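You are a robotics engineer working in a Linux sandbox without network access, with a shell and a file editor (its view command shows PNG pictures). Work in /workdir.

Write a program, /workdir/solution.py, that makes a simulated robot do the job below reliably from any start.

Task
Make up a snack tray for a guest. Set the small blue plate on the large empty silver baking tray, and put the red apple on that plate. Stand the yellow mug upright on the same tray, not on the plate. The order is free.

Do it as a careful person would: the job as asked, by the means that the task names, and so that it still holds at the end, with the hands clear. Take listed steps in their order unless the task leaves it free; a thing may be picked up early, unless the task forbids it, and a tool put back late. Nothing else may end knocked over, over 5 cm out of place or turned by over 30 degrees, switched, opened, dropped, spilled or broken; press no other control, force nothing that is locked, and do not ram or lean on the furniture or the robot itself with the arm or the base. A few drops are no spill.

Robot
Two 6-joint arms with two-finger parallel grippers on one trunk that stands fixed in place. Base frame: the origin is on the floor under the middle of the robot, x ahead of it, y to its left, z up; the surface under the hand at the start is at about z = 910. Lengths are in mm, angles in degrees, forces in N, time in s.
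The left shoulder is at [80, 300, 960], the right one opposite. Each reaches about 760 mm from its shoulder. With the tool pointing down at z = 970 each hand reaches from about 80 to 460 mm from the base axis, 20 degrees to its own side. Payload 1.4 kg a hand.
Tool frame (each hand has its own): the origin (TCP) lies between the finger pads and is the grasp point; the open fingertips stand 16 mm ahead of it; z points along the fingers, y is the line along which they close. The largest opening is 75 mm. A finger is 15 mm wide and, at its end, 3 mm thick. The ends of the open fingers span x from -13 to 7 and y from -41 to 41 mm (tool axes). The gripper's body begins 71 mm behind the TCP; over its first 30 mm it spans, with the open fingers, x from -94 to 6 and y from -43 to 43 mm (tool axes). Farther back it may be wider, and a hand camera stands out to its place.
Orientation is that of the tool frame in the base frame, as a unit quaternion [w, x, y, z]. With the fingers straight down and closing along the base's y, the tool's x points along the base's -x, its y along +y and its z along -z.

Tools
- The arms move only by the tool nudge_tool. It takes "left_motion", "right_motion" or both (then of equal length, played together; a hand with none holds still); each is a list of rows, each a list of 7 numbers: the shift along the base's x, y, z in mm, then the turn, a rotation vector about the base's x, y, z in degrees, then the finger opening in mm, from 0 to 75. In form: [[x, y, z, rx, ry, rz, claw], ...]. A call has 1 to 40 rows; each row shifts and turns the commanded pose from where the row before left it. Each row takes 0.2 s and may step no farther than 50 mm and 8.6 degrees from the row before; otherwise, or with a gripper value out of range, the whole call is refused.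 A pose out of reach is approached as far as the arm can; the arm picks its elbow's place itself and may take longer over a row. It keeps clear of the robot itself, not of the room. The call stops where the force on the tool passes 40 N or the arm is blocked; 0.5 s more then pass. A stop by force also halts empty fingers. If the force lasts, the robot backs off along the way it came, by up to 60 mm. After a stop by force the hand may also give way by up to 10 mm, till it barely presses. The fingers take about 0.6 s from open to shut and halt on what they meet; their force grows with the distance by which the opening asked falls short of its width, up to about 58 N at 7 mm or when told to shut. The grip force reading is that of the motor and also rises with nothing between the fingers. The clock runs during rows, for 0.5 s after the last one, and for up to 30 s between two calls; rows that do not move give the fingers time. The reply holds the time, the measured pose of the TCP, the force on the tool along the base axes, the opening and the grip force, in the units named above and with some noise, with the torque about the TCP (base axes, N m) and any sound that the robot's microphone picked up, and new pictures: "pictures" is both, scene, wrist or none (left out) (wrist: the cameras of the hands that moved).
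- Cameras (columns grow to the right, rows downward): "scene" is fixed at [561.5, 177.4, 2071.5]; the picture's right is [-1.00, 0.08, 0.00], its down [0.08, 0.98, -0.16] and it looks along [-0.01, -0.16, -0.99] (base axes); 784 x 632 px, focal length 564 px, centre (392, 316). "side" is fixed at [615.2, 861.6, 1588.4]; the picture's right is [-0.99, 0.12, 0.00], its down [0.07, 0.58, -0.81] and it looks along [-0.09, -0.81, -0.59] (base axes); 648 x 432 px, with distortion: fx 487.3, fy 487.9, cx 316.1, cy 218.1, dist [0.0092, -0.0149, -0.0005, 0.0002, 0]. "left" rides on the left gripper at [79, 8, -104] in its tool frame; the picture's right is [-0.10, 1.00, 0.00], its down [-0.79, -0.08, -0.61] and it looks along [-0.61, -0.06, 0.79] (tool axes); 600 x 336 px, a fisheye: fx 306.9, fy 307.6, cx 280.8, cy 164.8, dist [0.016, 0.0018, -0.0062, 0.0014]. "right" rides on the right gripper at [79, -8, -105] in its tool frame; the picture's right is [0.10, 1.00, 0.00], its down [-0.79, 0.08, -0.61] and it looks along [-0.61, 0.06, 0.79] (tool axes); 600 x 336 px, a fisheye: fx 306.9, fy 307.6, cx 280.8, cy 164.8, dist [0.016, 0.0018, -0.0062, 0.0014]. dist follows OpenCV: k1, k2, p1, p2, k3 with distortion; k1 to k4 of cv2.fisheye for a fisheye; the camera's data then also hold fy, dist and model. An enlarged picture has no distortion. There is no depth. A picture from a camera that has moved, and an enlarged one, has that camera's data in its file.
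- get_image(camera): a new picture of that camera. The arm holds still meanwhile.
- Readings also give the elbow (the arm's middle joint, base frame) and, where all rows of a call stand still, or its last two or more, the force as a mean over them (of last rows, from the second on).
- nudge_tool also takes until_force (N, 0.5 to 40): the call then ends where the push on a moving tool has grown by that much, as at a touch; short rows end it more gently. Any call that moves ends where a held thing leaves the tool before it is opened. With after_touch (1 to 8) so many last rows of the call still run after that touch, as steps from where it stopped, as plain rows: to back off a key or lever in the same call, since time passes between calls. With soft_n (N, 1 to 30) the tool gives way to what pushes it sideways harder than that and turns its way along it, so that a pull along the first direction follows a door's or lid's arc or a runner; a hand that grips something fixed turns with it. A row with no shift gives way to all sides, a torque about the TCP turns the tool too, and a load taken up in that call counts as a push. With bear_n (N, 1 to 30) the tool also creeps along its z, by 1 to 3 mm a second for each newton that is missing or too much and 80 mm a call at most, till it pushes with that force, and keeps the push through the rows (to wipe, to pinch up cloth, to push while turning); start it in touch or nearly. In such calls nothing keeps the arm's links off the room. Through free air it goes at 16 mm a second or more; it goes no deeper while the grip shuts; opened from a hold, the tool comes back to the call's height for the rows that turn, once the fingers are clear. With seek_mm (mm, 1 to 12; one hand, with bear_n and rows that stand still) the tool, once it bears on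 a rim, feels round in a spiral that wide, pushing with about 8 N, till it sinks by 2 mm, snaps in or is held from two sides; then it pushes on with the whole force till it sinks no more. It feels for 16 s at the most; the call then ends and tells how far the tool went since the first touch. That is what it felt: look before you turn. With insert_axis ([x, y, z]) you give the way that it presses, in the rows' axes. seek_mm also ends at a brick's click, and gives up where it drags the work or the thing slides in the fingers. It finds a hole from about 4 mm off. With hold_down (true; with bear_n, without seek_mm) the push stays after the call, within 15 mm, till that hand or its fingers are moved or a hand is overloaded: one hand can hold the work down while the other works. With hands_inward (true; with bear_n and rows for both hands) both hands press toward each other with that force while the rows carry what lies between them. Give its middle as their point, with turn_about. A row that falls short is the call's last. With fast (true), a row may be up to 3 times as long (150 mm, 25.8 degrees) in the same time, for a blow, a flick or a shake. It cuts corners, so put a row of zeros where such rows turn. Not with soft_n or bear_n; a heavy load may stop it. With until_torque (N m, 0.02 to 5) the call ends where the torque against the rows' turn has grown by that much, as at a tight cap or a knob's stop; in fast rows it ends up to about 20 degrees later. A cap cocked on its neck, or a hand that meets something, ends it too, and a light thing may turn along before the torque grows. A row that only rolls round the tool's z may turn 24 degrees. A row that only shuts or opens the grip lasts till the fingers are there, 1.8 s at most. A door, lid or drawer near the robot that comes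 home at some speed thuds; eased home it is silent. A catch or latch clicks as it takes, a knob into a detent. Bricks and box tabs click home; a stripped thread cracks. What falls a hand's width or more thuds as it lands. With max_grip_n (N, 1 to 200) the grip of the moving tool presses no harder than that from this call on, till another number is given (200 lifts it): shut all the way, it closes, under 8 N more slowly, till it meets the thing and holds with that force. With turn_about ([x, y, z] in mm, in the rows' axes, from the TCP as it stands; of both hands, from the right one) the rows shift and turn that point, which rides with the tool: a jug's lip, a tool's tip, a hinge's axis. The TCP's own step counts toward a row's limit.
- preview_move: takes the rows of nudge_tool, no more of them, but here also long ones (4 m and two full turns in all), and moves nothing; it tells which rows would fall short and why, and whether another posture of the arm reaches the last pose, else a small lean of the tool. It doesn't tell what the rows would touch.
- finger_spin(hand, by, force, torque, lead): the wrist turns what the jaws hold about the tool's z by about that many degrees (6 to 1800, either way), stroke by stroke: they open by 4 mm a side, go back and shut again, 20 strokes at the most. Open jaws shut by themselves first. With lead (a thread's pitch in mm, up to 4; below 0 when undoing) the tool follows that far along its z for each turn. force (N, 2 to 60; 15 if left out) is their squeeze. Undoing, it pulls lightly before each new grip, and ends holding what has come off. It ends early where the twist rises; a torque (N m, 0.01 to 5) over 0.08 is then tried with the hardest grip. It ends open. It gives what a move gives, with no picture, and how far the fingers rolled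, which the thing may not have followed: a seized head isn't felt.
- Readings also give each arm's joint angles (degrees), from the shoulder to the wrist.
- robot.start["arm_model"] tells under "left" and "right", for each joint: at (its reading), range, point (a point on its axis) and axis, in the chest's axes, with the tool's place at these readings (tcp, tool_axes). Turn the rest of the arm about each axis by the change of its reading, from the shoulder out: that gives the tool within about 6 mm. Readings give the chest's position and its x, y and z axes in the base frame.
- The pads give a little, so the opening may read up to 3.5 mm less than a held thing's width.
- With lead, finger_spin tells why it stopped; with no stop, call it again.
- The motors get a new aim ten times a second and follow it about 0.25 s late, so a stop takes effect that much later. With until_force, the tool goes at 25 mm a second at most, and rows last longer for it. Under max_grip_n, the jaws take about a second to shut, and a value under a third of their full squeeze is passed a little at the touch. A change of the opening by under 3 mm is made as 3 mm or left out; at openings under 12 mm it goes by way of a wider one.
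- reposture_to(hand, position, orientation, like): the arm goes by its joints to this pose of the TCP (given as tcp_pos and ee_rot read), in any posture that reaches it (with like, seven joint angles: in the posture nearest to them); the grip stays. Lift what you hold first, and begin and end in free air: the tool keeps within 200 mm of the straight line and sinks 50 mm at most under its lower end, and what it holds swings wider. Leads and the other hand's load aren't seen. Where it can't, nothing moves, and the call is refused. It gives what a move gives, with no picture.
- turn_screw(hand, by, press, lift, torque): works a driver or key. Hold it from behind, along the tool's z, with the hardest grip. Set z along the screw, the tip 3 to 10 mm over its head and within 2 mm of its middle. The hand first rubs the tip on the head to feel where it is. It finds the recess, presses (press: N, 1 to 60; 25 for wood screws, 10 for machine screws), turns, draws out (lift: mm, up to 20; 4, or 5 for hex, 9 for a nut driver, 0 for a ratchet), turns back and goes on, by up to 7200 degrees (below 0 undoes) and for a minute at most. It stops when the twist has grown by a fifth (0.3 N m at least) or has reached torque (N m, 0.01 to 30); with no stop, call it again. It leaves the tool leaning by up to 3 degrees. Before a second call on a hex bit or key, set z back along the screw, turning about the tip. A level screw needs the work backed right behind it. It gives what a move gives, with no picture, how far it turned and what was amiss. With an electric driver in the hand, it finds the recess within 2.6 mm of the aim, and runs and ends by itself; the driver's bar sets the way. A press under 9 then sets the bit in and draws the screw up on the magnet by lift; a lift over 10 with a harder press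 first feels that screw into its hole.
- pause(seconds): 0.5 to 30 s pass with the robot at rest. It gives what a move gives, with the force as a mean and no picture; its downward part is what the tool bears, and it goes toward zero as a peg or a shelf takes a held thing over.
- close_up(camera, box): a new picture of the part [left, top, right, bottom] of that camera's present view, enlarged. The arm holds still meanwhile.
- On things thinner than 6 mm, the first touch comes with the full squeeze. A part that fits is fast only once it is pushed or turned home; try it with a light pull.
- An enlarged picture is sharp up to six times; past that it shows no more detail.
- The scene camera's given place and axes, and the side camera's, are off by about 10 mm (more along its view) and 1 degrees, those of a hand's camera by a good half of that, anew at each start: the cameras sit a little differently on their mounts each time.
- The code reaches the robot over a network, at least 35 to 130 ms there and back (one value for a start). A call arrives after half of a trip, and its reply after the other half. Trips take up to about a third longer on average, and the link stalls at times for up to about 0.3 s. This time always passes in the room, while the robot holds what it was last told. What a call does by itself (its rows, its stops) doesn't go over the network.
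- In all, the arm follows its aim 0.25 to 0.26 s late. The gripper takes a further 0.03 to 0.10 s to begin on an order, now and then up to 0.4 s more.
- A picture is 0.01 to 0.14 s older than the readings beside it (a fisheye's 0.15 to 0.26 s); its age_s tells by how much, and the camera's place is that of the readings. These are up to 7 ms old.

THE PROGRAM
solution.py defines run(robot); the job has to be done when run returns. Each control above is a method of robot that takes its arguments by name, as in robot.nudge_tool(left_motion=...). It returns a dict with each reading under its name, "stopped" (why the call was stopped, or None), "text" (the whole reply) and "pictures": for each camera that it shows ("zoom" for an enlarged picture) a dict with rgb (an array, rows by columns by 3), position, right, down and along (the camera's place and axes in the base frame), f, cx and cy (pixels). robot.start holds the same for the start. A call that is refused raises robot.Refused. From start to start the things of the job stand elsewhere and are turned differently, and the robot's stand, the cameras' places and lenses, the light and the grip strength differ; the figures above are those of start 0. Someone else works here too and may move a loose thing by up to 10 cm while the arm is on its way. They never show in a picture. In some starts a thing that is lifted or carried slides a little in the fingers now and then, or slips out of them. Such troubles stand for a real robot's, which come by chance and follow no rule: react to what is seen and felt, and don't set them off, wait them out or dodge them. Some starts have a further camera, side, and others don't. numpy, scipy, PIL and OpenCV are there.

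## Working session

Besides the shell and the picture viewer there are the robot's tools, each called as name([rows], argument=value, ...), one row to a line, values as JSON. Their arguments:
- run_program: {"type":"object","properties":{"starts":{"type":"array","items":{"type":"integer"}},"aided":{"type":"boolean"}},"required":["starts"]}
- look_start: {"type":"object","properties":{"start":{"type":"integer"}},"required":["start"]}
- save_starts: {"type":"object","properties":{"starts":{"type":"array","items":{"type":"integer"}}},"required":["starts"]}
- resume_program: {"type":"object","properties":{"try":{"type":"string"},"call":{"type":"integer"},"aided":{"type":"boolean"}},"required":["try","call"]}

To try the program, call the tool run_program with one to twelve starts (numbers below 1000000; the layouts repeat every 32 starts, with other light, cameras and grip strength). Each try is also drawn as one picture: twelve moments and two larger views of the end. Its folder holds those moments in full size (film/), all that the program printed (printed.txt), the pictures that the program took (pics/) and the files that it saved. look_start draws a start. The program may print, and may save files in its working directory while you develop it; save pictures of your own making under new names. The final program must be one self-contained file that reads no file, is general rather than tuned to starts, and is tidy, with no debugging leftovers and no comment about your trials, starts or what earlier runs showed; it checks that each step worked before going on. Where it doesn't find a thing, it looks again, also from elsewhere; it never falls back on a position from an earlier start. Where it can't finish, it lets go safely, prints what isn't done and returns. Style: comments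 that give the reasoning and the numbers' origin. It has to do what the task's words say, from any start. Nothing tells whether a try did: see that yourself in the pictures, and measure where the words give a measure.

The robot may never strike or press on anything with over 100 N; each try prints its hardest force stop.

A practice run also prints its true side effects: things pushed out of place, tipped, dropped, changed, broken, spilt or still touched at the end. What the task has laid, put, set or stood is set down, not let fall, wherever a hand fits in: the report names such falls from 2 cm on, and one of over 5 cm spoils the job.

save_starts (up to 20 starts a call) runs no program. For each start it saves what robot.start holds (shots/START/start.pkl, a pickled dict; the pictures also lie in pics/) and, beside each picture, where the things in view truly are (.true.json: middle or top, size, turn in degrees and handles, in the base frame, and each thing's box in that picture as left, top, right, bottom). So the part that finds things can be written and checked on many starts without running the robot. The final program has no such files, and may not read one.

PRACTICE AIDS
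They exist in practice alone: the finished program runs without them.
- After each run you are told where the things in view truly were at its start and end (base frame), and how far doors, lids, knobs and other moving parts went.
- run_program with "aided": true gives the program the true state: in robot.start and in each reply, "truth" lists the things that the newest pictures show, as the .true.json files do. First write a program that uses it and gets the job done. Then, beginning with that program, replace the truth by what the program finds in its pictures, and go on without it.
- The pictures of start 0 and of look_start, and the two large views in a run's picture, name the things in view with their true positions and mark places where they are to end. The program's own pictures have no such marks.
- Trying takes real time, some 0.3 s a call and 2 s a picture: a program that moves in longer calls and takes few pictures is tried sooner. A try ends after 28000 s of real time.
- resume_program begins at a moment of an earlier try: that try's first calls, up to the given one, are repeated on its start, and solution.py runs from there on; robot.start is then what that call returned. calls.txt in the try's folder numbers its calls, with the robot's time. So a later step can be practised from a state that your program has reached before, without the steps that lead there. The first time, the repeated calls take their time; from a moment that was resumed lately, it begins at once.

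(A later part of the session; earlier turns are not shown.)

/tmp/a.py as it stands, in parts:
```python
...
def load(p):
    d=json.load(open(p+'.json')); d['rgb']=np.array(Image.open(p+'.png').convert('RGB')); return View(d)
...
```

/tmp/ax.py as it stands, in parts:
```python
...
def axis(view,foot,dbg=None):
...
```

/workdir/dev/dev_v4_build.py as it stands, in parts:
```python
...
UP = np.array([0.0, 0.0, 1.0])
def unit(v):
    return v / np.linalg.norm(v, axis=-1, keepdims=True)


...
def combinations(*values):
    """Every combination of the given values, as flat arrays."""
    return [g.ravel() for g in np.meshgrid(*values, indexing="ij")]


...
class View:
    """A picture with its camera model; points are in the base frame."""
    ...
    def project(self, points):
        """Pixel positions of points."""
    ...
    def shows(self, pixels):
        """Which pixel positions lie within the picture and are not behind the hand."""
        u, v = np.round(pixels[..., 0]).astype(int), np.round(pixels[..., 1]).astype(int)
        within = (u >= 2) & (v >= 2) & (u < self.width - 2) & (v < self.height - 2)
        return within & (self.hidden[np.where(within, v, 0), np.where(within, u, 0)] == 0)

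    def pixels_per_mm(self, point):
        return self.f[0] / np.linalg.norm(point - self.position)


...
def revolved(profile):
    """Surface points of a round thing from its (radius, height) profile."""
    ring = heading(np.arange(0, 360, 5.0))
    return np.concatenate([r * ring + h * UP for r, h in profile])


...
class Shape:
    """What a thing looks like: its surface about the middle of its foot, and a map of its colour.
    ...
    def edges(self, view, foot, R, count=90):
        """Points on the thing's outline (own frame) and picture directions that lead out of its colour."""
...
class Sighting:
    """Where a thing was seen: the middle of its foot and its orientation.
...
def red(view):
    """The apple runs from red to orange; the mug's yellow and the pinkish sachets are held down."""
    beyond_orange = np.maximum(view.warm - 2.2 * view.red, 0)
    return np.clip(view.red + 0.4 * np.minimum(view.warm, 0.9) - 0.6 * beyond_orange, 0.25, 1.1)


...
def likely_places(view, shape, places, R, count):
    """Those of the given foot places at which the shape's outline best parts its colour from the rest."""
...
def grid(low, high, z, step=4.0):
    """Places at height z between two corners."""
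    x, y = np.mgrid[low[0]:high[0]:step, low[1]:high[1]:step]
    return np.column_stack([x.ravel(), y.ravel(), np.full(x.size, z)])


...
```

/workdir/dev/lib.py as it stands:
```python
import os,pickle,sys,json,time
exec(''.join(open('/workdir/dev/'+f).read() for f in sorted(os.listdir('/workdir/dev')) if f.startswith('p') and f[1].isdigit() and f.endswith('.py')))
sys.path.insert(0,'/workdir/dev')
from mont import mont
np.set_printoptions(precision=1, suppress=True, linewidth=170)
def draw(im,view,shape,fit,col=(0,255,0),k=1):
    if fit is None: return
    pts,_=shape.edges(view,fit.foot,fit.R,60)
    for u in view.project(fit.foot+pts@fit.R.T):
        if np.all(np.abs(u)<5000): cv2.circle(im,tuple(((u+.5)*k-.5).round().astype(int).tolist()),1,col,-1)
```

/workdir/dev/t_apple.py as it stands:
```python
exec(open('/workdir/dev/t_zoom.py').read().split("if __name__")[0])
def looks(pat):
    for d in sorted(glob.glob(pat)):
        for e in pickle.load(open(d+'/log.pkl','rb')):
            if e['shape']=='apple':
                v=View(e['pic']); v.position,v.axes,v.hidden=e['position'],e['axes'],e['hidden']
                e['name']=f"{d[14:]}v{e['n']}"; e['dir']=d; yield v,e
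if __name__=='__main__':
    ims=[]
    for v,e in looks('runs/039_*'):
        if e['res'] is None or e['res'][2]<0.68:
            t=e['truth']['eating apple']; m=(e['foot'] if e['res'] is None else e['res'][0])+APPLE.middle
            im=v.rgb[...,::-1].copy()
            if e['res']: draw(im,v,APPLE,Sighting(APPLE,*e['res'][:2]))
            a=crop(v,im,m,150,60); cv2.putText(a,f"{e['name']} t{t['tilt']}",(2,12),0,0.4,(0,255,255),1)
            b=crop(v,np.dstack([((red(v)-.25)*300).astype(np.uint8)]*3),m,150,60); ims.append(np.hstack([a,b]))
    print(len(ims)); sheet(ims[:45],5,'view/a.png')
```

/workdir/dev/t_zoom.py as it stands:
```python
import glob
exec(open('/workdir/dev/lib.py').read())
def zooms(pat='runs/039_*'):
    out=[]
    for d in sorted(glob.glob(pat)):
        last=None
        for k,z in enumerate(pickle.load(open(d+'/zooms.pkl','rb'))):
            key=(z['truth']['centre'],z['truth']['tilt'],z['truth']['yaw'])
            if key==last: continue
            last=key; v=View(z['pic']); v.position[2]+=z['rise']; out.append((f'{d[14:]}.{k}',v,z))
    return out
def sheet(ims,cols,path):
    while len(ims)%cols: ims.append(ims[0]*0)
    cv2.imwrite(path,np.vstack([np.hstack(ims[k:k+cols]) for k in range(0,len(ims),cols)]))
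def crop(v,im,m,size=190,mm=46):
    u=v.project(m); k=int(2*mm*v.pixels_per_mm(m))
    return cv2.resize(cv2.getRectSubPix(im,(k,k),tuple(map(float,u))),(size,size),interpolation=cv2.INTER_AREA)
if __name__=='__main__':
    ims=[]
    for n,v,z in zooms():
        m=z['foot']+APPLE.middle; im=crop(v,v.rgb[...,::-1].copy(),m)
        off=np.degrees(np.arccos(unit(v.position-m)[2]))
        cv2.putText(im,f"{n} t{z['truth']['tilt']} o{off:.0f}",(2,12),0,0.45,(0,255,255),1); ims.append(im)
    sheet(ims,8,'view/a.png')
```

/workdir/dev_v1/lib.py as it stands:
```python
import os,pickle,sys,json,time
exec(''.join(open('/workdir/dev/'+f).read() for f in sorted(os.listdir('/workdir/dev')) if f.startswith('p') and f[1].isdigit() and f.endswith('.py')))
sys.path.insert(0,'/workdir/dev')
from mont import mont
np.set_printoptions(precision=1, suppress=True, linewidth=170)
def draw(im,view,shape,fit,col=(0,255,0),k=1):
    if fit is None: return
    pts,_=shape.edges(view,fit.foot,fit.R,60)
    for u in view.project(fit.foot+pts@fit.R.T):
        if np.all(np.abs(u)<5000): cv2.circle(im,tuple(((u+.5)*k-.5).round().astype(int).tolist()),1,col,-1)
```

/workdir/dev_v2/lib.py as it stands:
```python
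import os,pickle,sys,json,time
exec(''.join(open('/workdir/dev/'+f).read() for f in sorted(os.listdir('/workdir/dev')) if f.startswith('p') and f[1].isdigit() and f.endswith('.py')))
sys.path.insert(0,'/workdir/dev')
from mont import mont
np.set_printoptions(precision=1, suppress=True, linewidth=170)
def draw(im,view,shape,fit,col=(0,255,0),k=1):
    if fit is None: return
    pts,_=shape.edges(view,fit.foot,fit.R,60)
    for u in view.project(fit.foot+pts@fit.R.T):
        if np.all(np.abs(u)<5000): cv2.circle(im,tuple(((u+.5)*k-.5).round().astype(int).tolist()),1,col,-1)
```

View /workdir/view/a.png

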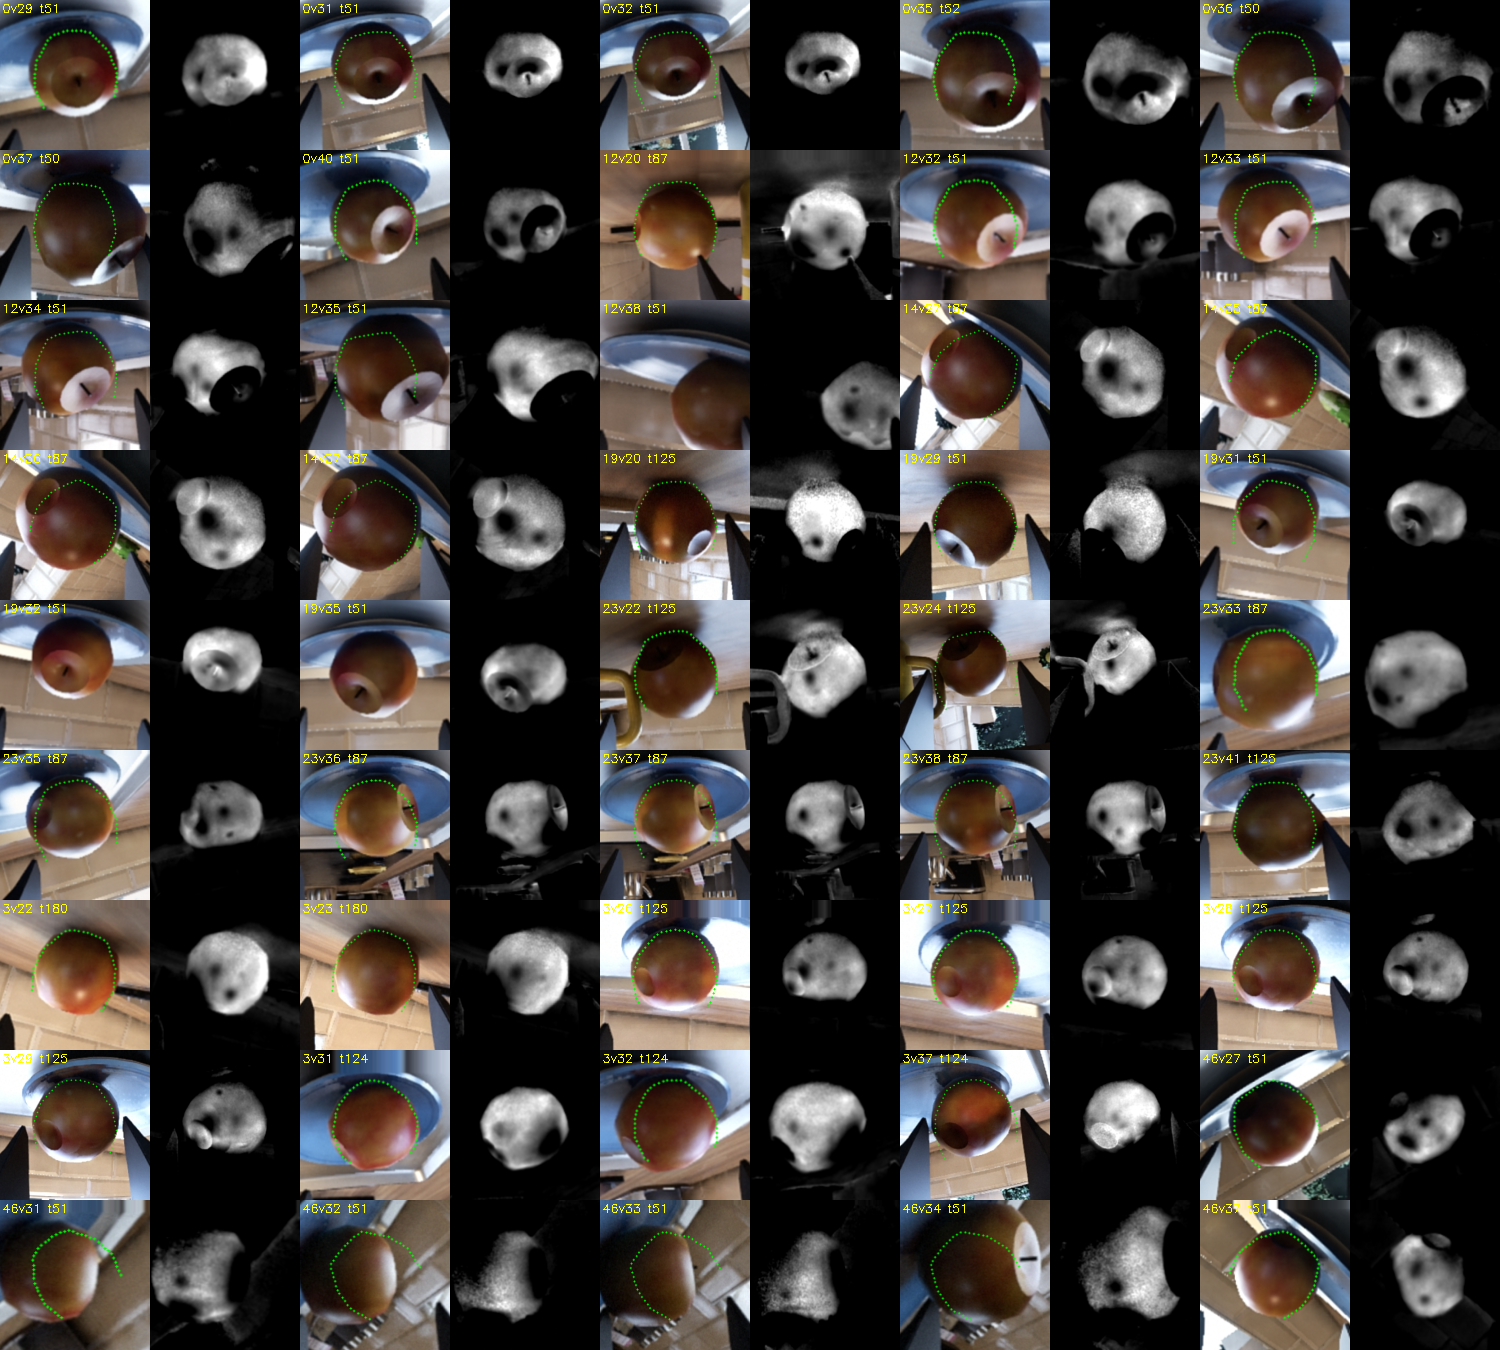

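```bash
cd /workdir; cat > /tmp/prep.py <<'E'
exec(open('/tmp/ax.py').read().split("if __name__")[0])
exec(open('/workdir/dev/t_apple.py').read().split("if __name__")[0].split('\n',1)[1])
ax={}
for n,v,z in zooms():
    ax.setdefault(n.split('.')[0],[]).append((np.array(z['truth']['centre']),z['truth']['tilt'],z['truth']['yaw'],axis(v,z['foot'])[0][4]))
D=[]
for pat in ('runs/039_*','runs/020_*','runs/024_*','runs/028_*','runs/034_*'):
    for v,e in looks(pat):
        t=e['truth'].get('eating apple')
        if t is None: continue
        R=np.eye(3)
        if t['tilt']>10:
            c=[a for a in ax.get(e['dir'][14:],[]) if pat=='runs/039_*' and np.linalg.norm(a[0]-t['centre'])<3 and abs(a[1]-t['tilt'])<4]
            if not c: continue
            R=c[0][3]
        D.append(dict(name=e['dir'][5:8]+'_'+e['name'],run=e['dir'],pic=e['pic'],position=e['position'],axes=e['axes'],hidden=e['hidden'],foot=e['foot'],args=e['args'],res=e['res'],R=R,truth=np.array(t['centre']),tilt=t['tilt'],p=e['p'],Rt=e['R']))
pickle.dump(D,open('/tmp/apple_looks.pkl','wb')); print(len(D),sum(d['tilt']>10 for d in D))
E
python3 /tmp/prep.py
cat > /tmp/fit.py <<'E'
exec(open('/workdir/dev/t_zoom.py').read().split("if __name__")[0])
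OLD=APPLE
APPLE = Shape("apple", revolved([(10.5, 0), (21.5, 4.7), (30.7, 20.4), (33, 35.4), (27.8, 52.3), (18, 59.6)]), red, 0.12)
P=dict(s=0.10,wc=0.5,sig=0.6,wd=0.1,wr=1.5,wt=1.0)
for a in sys.argv[1:]:
    if '=' in a: P[a.split('=')[0]]=float(a.split('=')[1])
def slopes(view,blur):
    logs=np.dstack([view.light,P['wr']*view.red,0.6*P['wr']*view.warm])
    fine=cv2.GaussianBlur(logs,(0,0),blur)-cv2.GaussianBlur(logs,(0,0),3*blur)
    return np.stack(np.gradient(fine,axis=(1,0)),-1)*blur*4
def at(image,px):
    return image[np.clip(px[...,1].round().astype(int),0,image.shape[0]-1),np.clip(px[...,0].round().astype(int),0,image.shape[1]-1)]
def score(view,G,col,middles,R):
    m0=middles.mean(0); scale=view.pixels_per_mm(m0)
    pts,nrm=APPLE.edges(view,m0-R@APPLE.middle,R,60)
    px=view.project(middles[:,None]+(pts-APPLE.middle)@R.T)
    g=at(G,px); across=np.linalg.norm((g*nrm[:,None]).sum(-1),axis=-1); along=np.linalg.norm((g*(nrm[:,::-1]*[1,-1])[:,None]).sum(-1),axis=-1)
    edge=np.tanh(across/P['s'])-P['wt']*np.tanh(along/P['s'])
    step=np.clip((at(col,px-4*scale*nrm)-at(col,px+4*scale*nrm))/0.25,-1,1)
    shown=view.shows(px)
    n=np.maximum(shown.sum(1),30)
    return (edge*shown).sum(1)/n,(step*shown).sum(1)/n
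def fit(view,foot,R,within):
    m=foot+APPLE.middle; scale=view.pixels_per_mm(m); col=red(view)
    G=slopes(view,max(1,P['sig']*scale))
    places=[grid(foot-within,foot+within,foot[2]+dz) for dz in (-24,-12,0,12)]
    starts=likely_places(view,OLD,np.concatenate(places),np.eye(3),2)
    best=None
    for s in starts:
        c=s+APPLE.middle; d=unit(c-view.position); c=view.position+d*np.linalg.norm(m-view.position)
        a=unit(np.cross(d,UP)); axes=np.array([a,np.cross(d,a),d])
        for lat,ln,dep,dn in ((9,13,min(within,40)+6,13),(1.5,7,6,9)):
            ms=c+np.column_stack(combinations(*[np.linspace(-lat,lat,ln)]*2,np.linspace(-dep,dep,dn)))@axes
            e,st=score(view,G,col,ms,R); sc=e+P['wc']*st-P['wd']*(np.linalg.norm(ms-m,axis=1)/(within+10))**2
            k=sc.argmax(); c=ms[k]
        if best is None or sc[k]>best[0]: best=(sc[k],c,e[k],st[k])
    return best
D=pickle.load(open('/tmp/apple_looks.pkl','rb'))
def view_of(d):
    v=View(d['pic']); v.position,v.axes,v.hidden=d['position'],d['axes'],d['hidden']; return v
def one(k):
    d=D[k]; return fit(view_of(d),d['foot'],d['R'],max(d['args'][0],40 if d['tilt']>10 else 0))
if __name__=='__main__':
    import multiprocessing as mp
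    t0=time.time()
    with mp.Pool(2) as Pl: out=Pl.map(one,range(len(D)))
    print(time.time()-t0); pickle.dump(out,open('/tmp/out.pkl','wb'))
    # consistency within an attempt: error against truth, less the attempt's median
    groups=[]
    for k,d in enumerate(D):
        if d['args'][0]>30 or not groups or D[groups[-1][0]]['run']!=d['run']: groups.append([])
        groups[-1].append(k)
    for tipped in (0,1):
        for name,get in (('old',lambda k: None if D[k]['res'] is None else D[k]['res'][0]+APPLE.middle),('new',lambda k: out[k] and out[k][1])):
            dev=[];none=0;bad=[]
            for g in groups:
                if (D[g[0]]['tilt']>10)!=tipped or len(g)<2: continue
                es=[get(k)-D[k]['truth'] for k in g if get(k) is not None]; none+=len(g)-len(es)
                ds=[np.linalg.norm(a-b) for a,b in zip(es,es[1:])]; dev+=ds
                if ds and max(ds)>9: bad.append(D[g[0]]['name'])
            print(tipped,name,len(dev),'none',none,np.percentile(dev,[50,75,90,97,100]),bad if name=='new' else '')
    print('edge',np.percentile([o[2] for o in out if o],[0,1,5,25,50]).round(2).tolist(),'step',np.percentile([o[3] for o in out if o],[0,1,5,25,50]).round(2).tolist())
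    ims=[]
    for k in sorted([k for k in range(len(D)) if out[k]],key=lambda k: out[k][0])[:60]:
        d=D[k]; v=view_of(d); im=v.rgb[...,::-1].copy(); draw(im,v,APPLE,Sighting(APPLE,out[k][1]-d['R']@APPLE.middle,d['R']))
        a=crop(v,im,out[k][1],150,55); cv2.putText(a,f"{d['name']} {out[k][2]:.2f}",(2,12),0,0.4,(0,255,255),1); ims.append(a)
    sheet(ims,10,'view/a.png')
E
OMP_NUM_THREADS=1 python3 /tmp/fit.py
```

```text
Traceback (most recent call last):
  File "/tmp/prep.py", line 1, in <module>
    exec(open('/tmp/ax.py').read().split("if __name__")[0])
    ~~~~^^^^^^^^^^^^^^^^^^^^^^^^^^^^^^^^^^^^^^^^^^^^^^^^^^^
  File "<string>", line 1
    exec(open('/workdir/dev/t_zoom.py').read().split("
                                                     ^
SyntaxError: unterminated string literal (detected at line 1)
Traceback (most recent call last):
  File "/tmp/fit.py", line 38, in <module>
    D=pickle.load(open('/tmp/apple_looks.pkl','rb'))
                  ~~~~^^^^^^^^^^^^^^^^^^^^^^^^^^^^^
FileNotFoundError: [Errno 2] No such file or directory: '/tmp/apple_looks.pkl'
```

View /workdir/view/a.png

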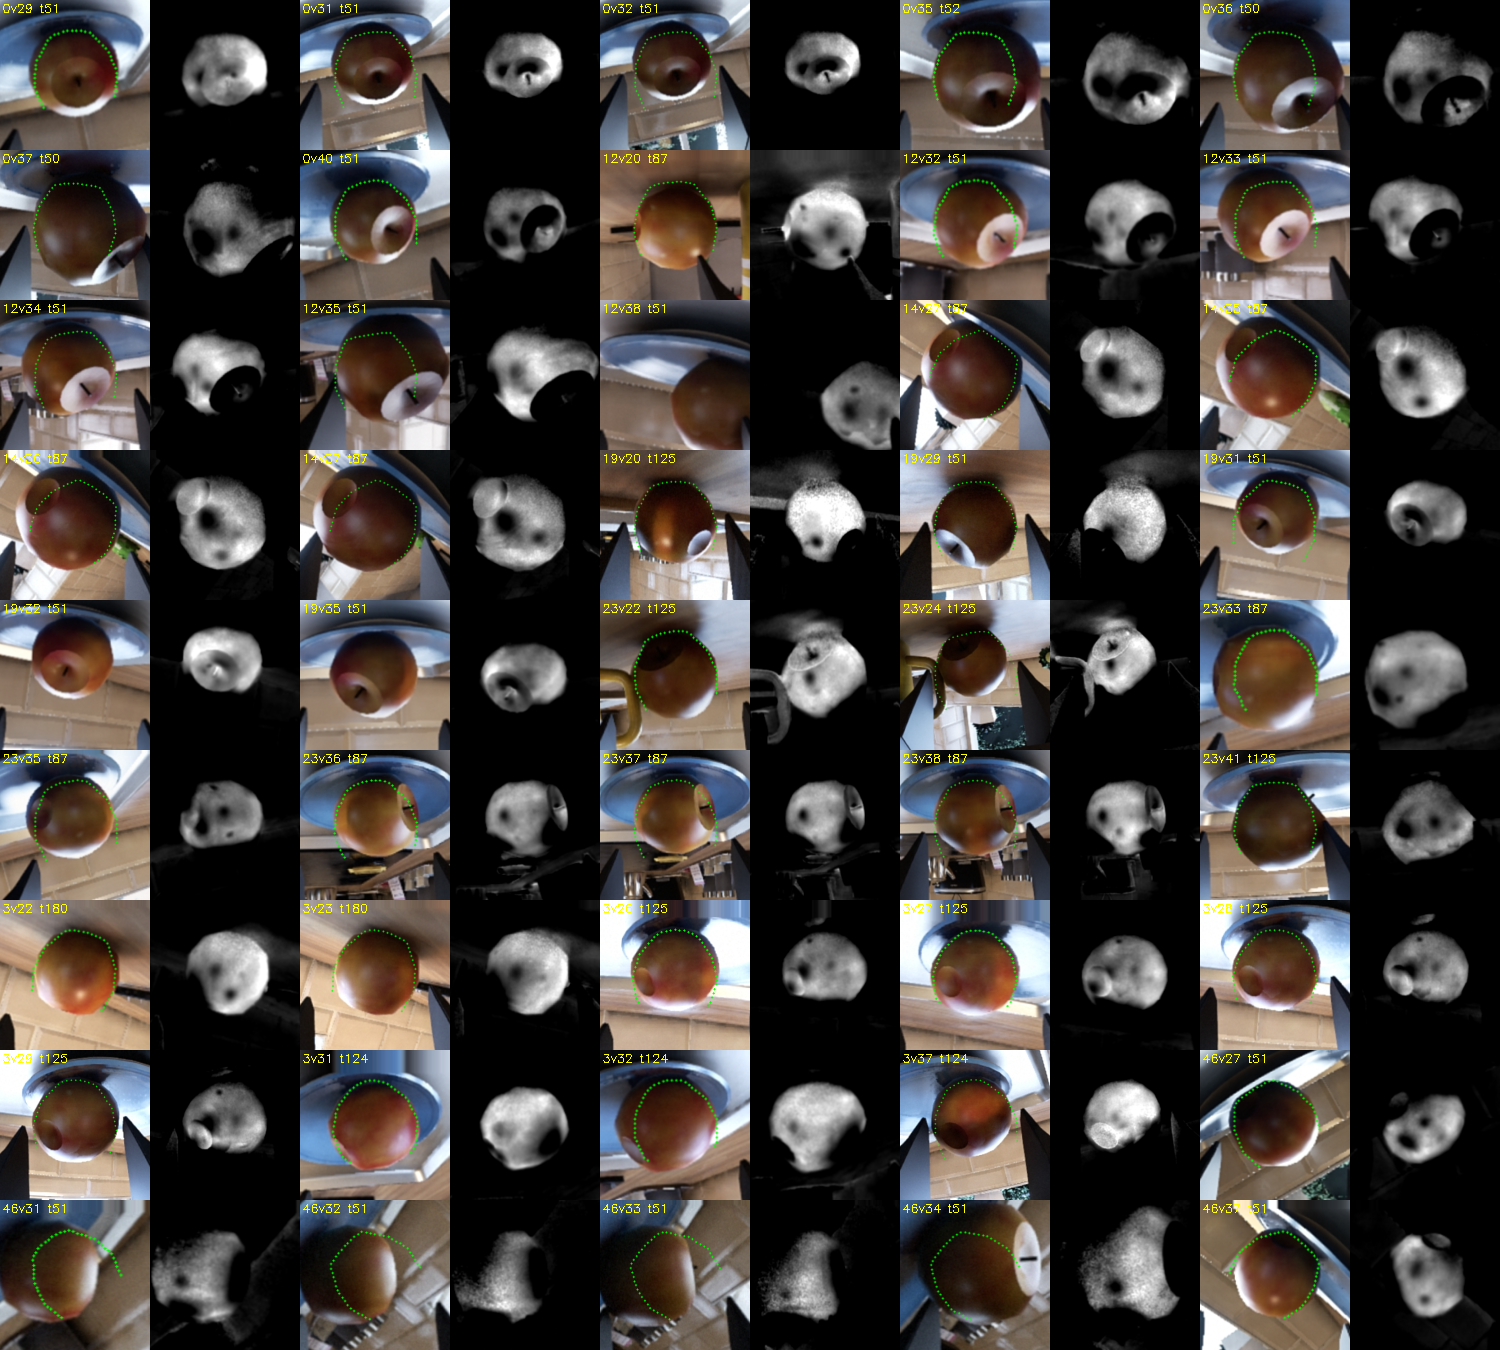

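```bash
cd /workdir; python3 - <<'E'
for f in ('/tmp/ax.py','/tmp/fit.py','/tmp/prep.py','dev/t_apple.py'):
    s=open(f).read().replace('split("if __name__")','split(chr(10)+"if __name__")'); open(f,'w').write(s)
E
python3 /tmp/prep.py && OMP_NUM_THREADS=1 python3 /tmp/fit.py
```

```text
337 129
22.200413942337036
0 old 151 none 0 [ 2.5  3.6  4.4  6.2 10.3] 
0 new 151 none 0 [ 5.8  9.3 12.9 19.2 26.4] ['039_0v12', '039_14v14', '039_19v12', '039_23v16', '020_193v19', '020_207v22', '020_208v10', '020_216v11', '020_222v18', '024_245v22', '024_277v11', '024_296v11', '024_341v22', '024_373v12', '028_297v12', '028_297v17', '028_297v22', '028_304v10', '028_329v16', '028_329v21', '028_336v14', '028_336v19', '034_361v12', '034_361v15', '034_361v18', '034_361v21', '034_368v10', '034_376v11', '034_489v11']
1 old 80 none 5 [ 5.2 11.7 24.2 35.1 54.8] 
1 new 85 none 0 [ 5.9  9.7 15.1 19.6 25.8] ['039_0v29', '039_0v34', '039_12v17', '039_12v20', '039_12v25', '039_14v19', '039_14v31', '039_19v22', '039_19v26', '039_19v31', '039_23v21', '039_23v35', '039_23v40', '039_3v16', '039_3v26', '039_3v34', '039_46v26', '039_46v31', '039_6v27']
edge [0.16, 0.33, 0.38, 0.45, 0.49] step [0.31, 0.5, 0.62, 0.74, 0.83]
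```

View /workdir/view/a.png

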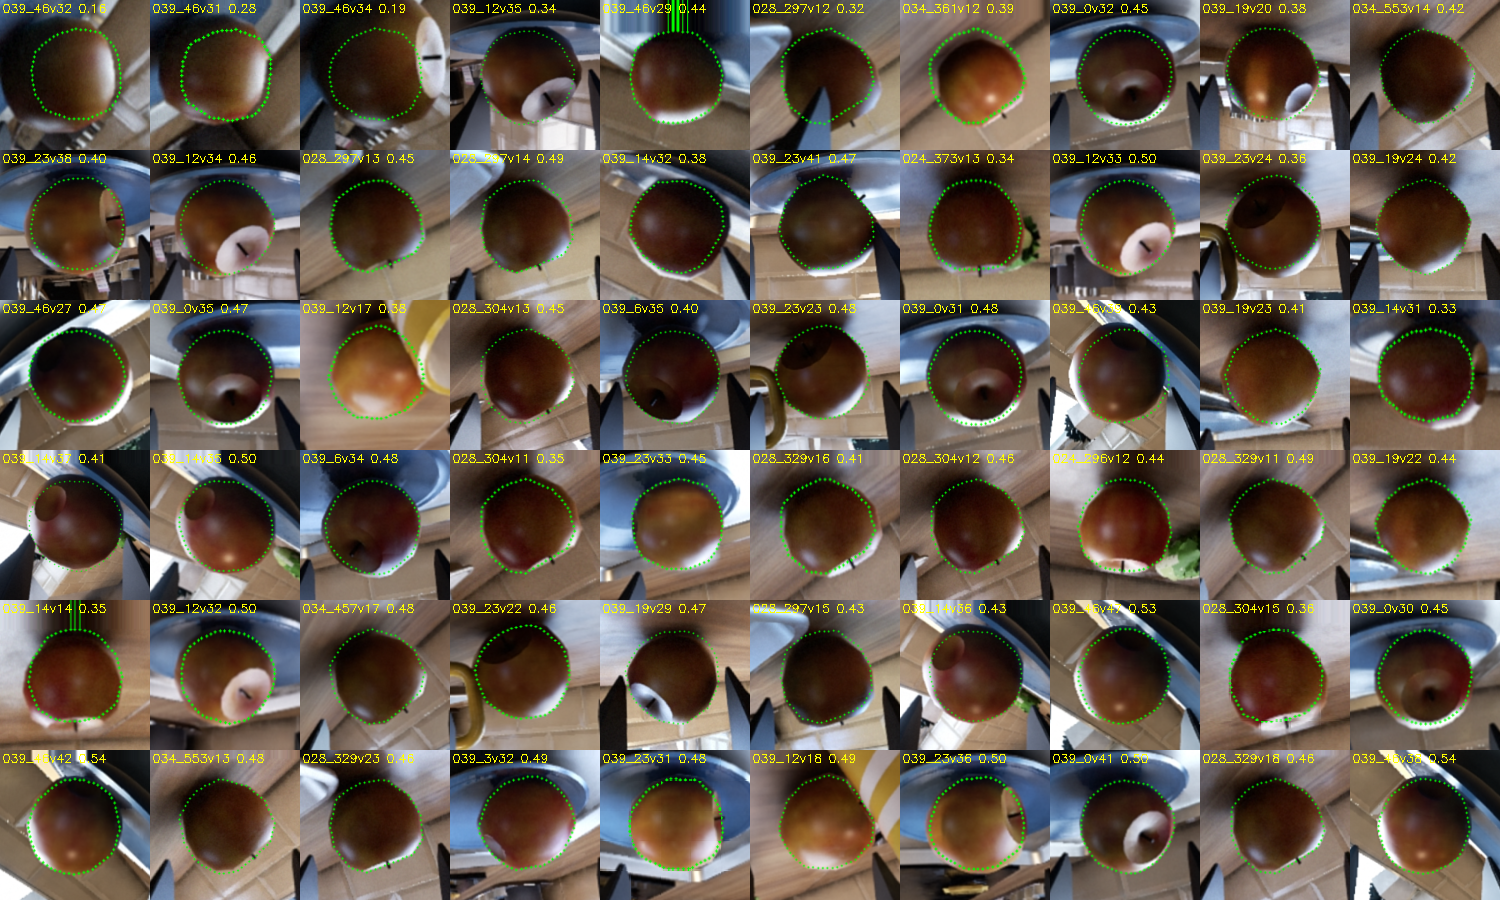

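```bash
cd /workdir; python3 - <<'E'
s=open('/tmp/fit.py').read()
s=s.replace("edge=np.tanh(across/P['s'])-P['wt']*np.tanh(along/P['s'])","f=[np.tanh,np.log1p,np.sqrt,lambda x:x/(1+x)][int(P['f'])]; edge=f(across/P['s'])-P['wt']*f(along/P['s'])")
s=s.replace("P=dict(","P=dict(f=0,wc2=0,k=3,")
s=s.replace("3*blur)","P['k']*blur)")
s=s.replace("sc=e+P['wc']*st","sc=e+(P['wc'] if lat>5 else P['wc2'])*st")
s=s.replace("bad if name=='new' else ''","len(bad)")
s=s.replace("print(tipped,name","(name=='new' or 'old' in sys.argv) and print(tipped,name").replace("print(time.time()-t0); ","")
open('/tmp/fit.py','w').write(s)
E
for a in "f=1 s=0.1" "f=1 s=0.1 wc=0.2" "f=1 s=0.05 sig=0.4" "f=1 s=0.1 wt=0.5" "f=1 s=0.1 wt=0" "f=3 s=0.15 sig=0.4 wc=0.2" "f=1 s=0.1 wr=3" "f=1 s=0.1 k=2" "f=1 s=0.1 k=20" "f=1 s=0.1 wd=1"; do echo "== $a"; OMP_NUM_THREADS=1 python3 /tmp/fit.py $a | head -2; done
```

```text
== f=1 s=0.1
0 new 151 none 0 [ 2.9  4.1  5.3  8.4 24.3] 4
1 new 85 none 0 [ 3.4  5.3 10.1 16.1 48.2] 10
== f=1 s=0.1 wc=0.2
0 new 151 none 0 [ 2.9  4.   5.2  7.4 24.3] 3
1 new 85 none 0 [ 3.1  4.3  6.7 14.  51.6] 5
== f=1 s=0.05 sig=0.4
0 new 151 none 0 [ 3.   4.2  5.3 10.1 24.3] 6
1 new 85 none 0 [ 3.5  5.  10.8 16.9 36. ] 9
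== f=1 s=0.1 wt=0.5
0 new 151 none 0 [ 3.   4.2  6.  11.  24.3] 7
1 new 85 none 0 [ 3.2  4.8 10.2 22.  57.2] 9
== f=1 s=0.1 wt=0
0 new 151 none 0 [ 3.1  4.3  5.8 13.5 28.8] 8
1 new 85 none 0 [ 3.2  4.8  9.8 30.7 46.9] 10
== f=3 s=0.15 sig=0.4 wc=0.2
0 new 151 none 0 [ 3.2  4.4  6.  10.3 21.5] 8
1 new 85 none 0 [ 3.3  5.5  9.6 15.6 34.5] 9
== f=1 s=0.1 wr=3
0 new 151 none 0 [ 2.9  4.3  5.7  8.8 24.3] 4
1 new 85 none 0 [ 3.6  5.1  9.9 17.5 57.1] 9
== f=1 s=0.1 k=2
0 new 151 none 0 [ 3.   4.2  6.   8.9 24.3] 5
1 new 85 none 0 [ 3.6  5.1  9.9 24.4 36. ] 11
== f=1 s=0.1 k=20
0 new 151 none 0 [ 3.4  4.9  7.2  9.3 31.6] 6
1 new 85 none 0 [ 3.2  4.6 10.5 15.5 65.6] 9
== f=1 s=0.1 wd=1
0 new 151 none 0 [ 2.9  4.   5.3  8.2 22.9] 4
1 new 85 none 0 [ 3.5  8.6 18.5 36.  42.9] 15
```

```bash
cd /workdir; python3 - <<'E'
s=open('/tmp/fit.py').read()
s=s.replace("if ds and max(ds)>9: bad.append(D[g[0]]['name'])","if ds and max(ds)>8: bad.append(g); BAD+=g*(name=='new')")
s=s.replace("    groups=[]\n","    groups=[]; BAD=[]\n")
s=s.replace("sorted([k for k in range(len(D)) if out[k]],key=lambda k: out[k][0])[:60]","[k for k in BAD if out[k]][:40]")
s=s.replace("ims.append(a)","cv2.putText(a,str((out[k][1]-d['truth']).round().astype(int)),(2,145),0,0.4,(0,255,255),1); ims.append(a)")
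s=s.replace("P=dict(f=0","P=dict(f=1").replace("wc=0.5","wc=0.2")
open('/tmp/fit.py','w').write(s)
E
OMP_NUM_THREADS=1 python3 /tmp/fit.py
```

```text
0 new 151 none 0 [ 2.9  4.   5.2  7.4 24.3] 4
1 new 85 none 0 [ 3.1  4.3  6.7 14.  51.6] 6
edge [0.32, 0.58, 0.8, 0.92, 1.0] step [0.24, 0.37, 0.48, 0.67, 0.75]
```

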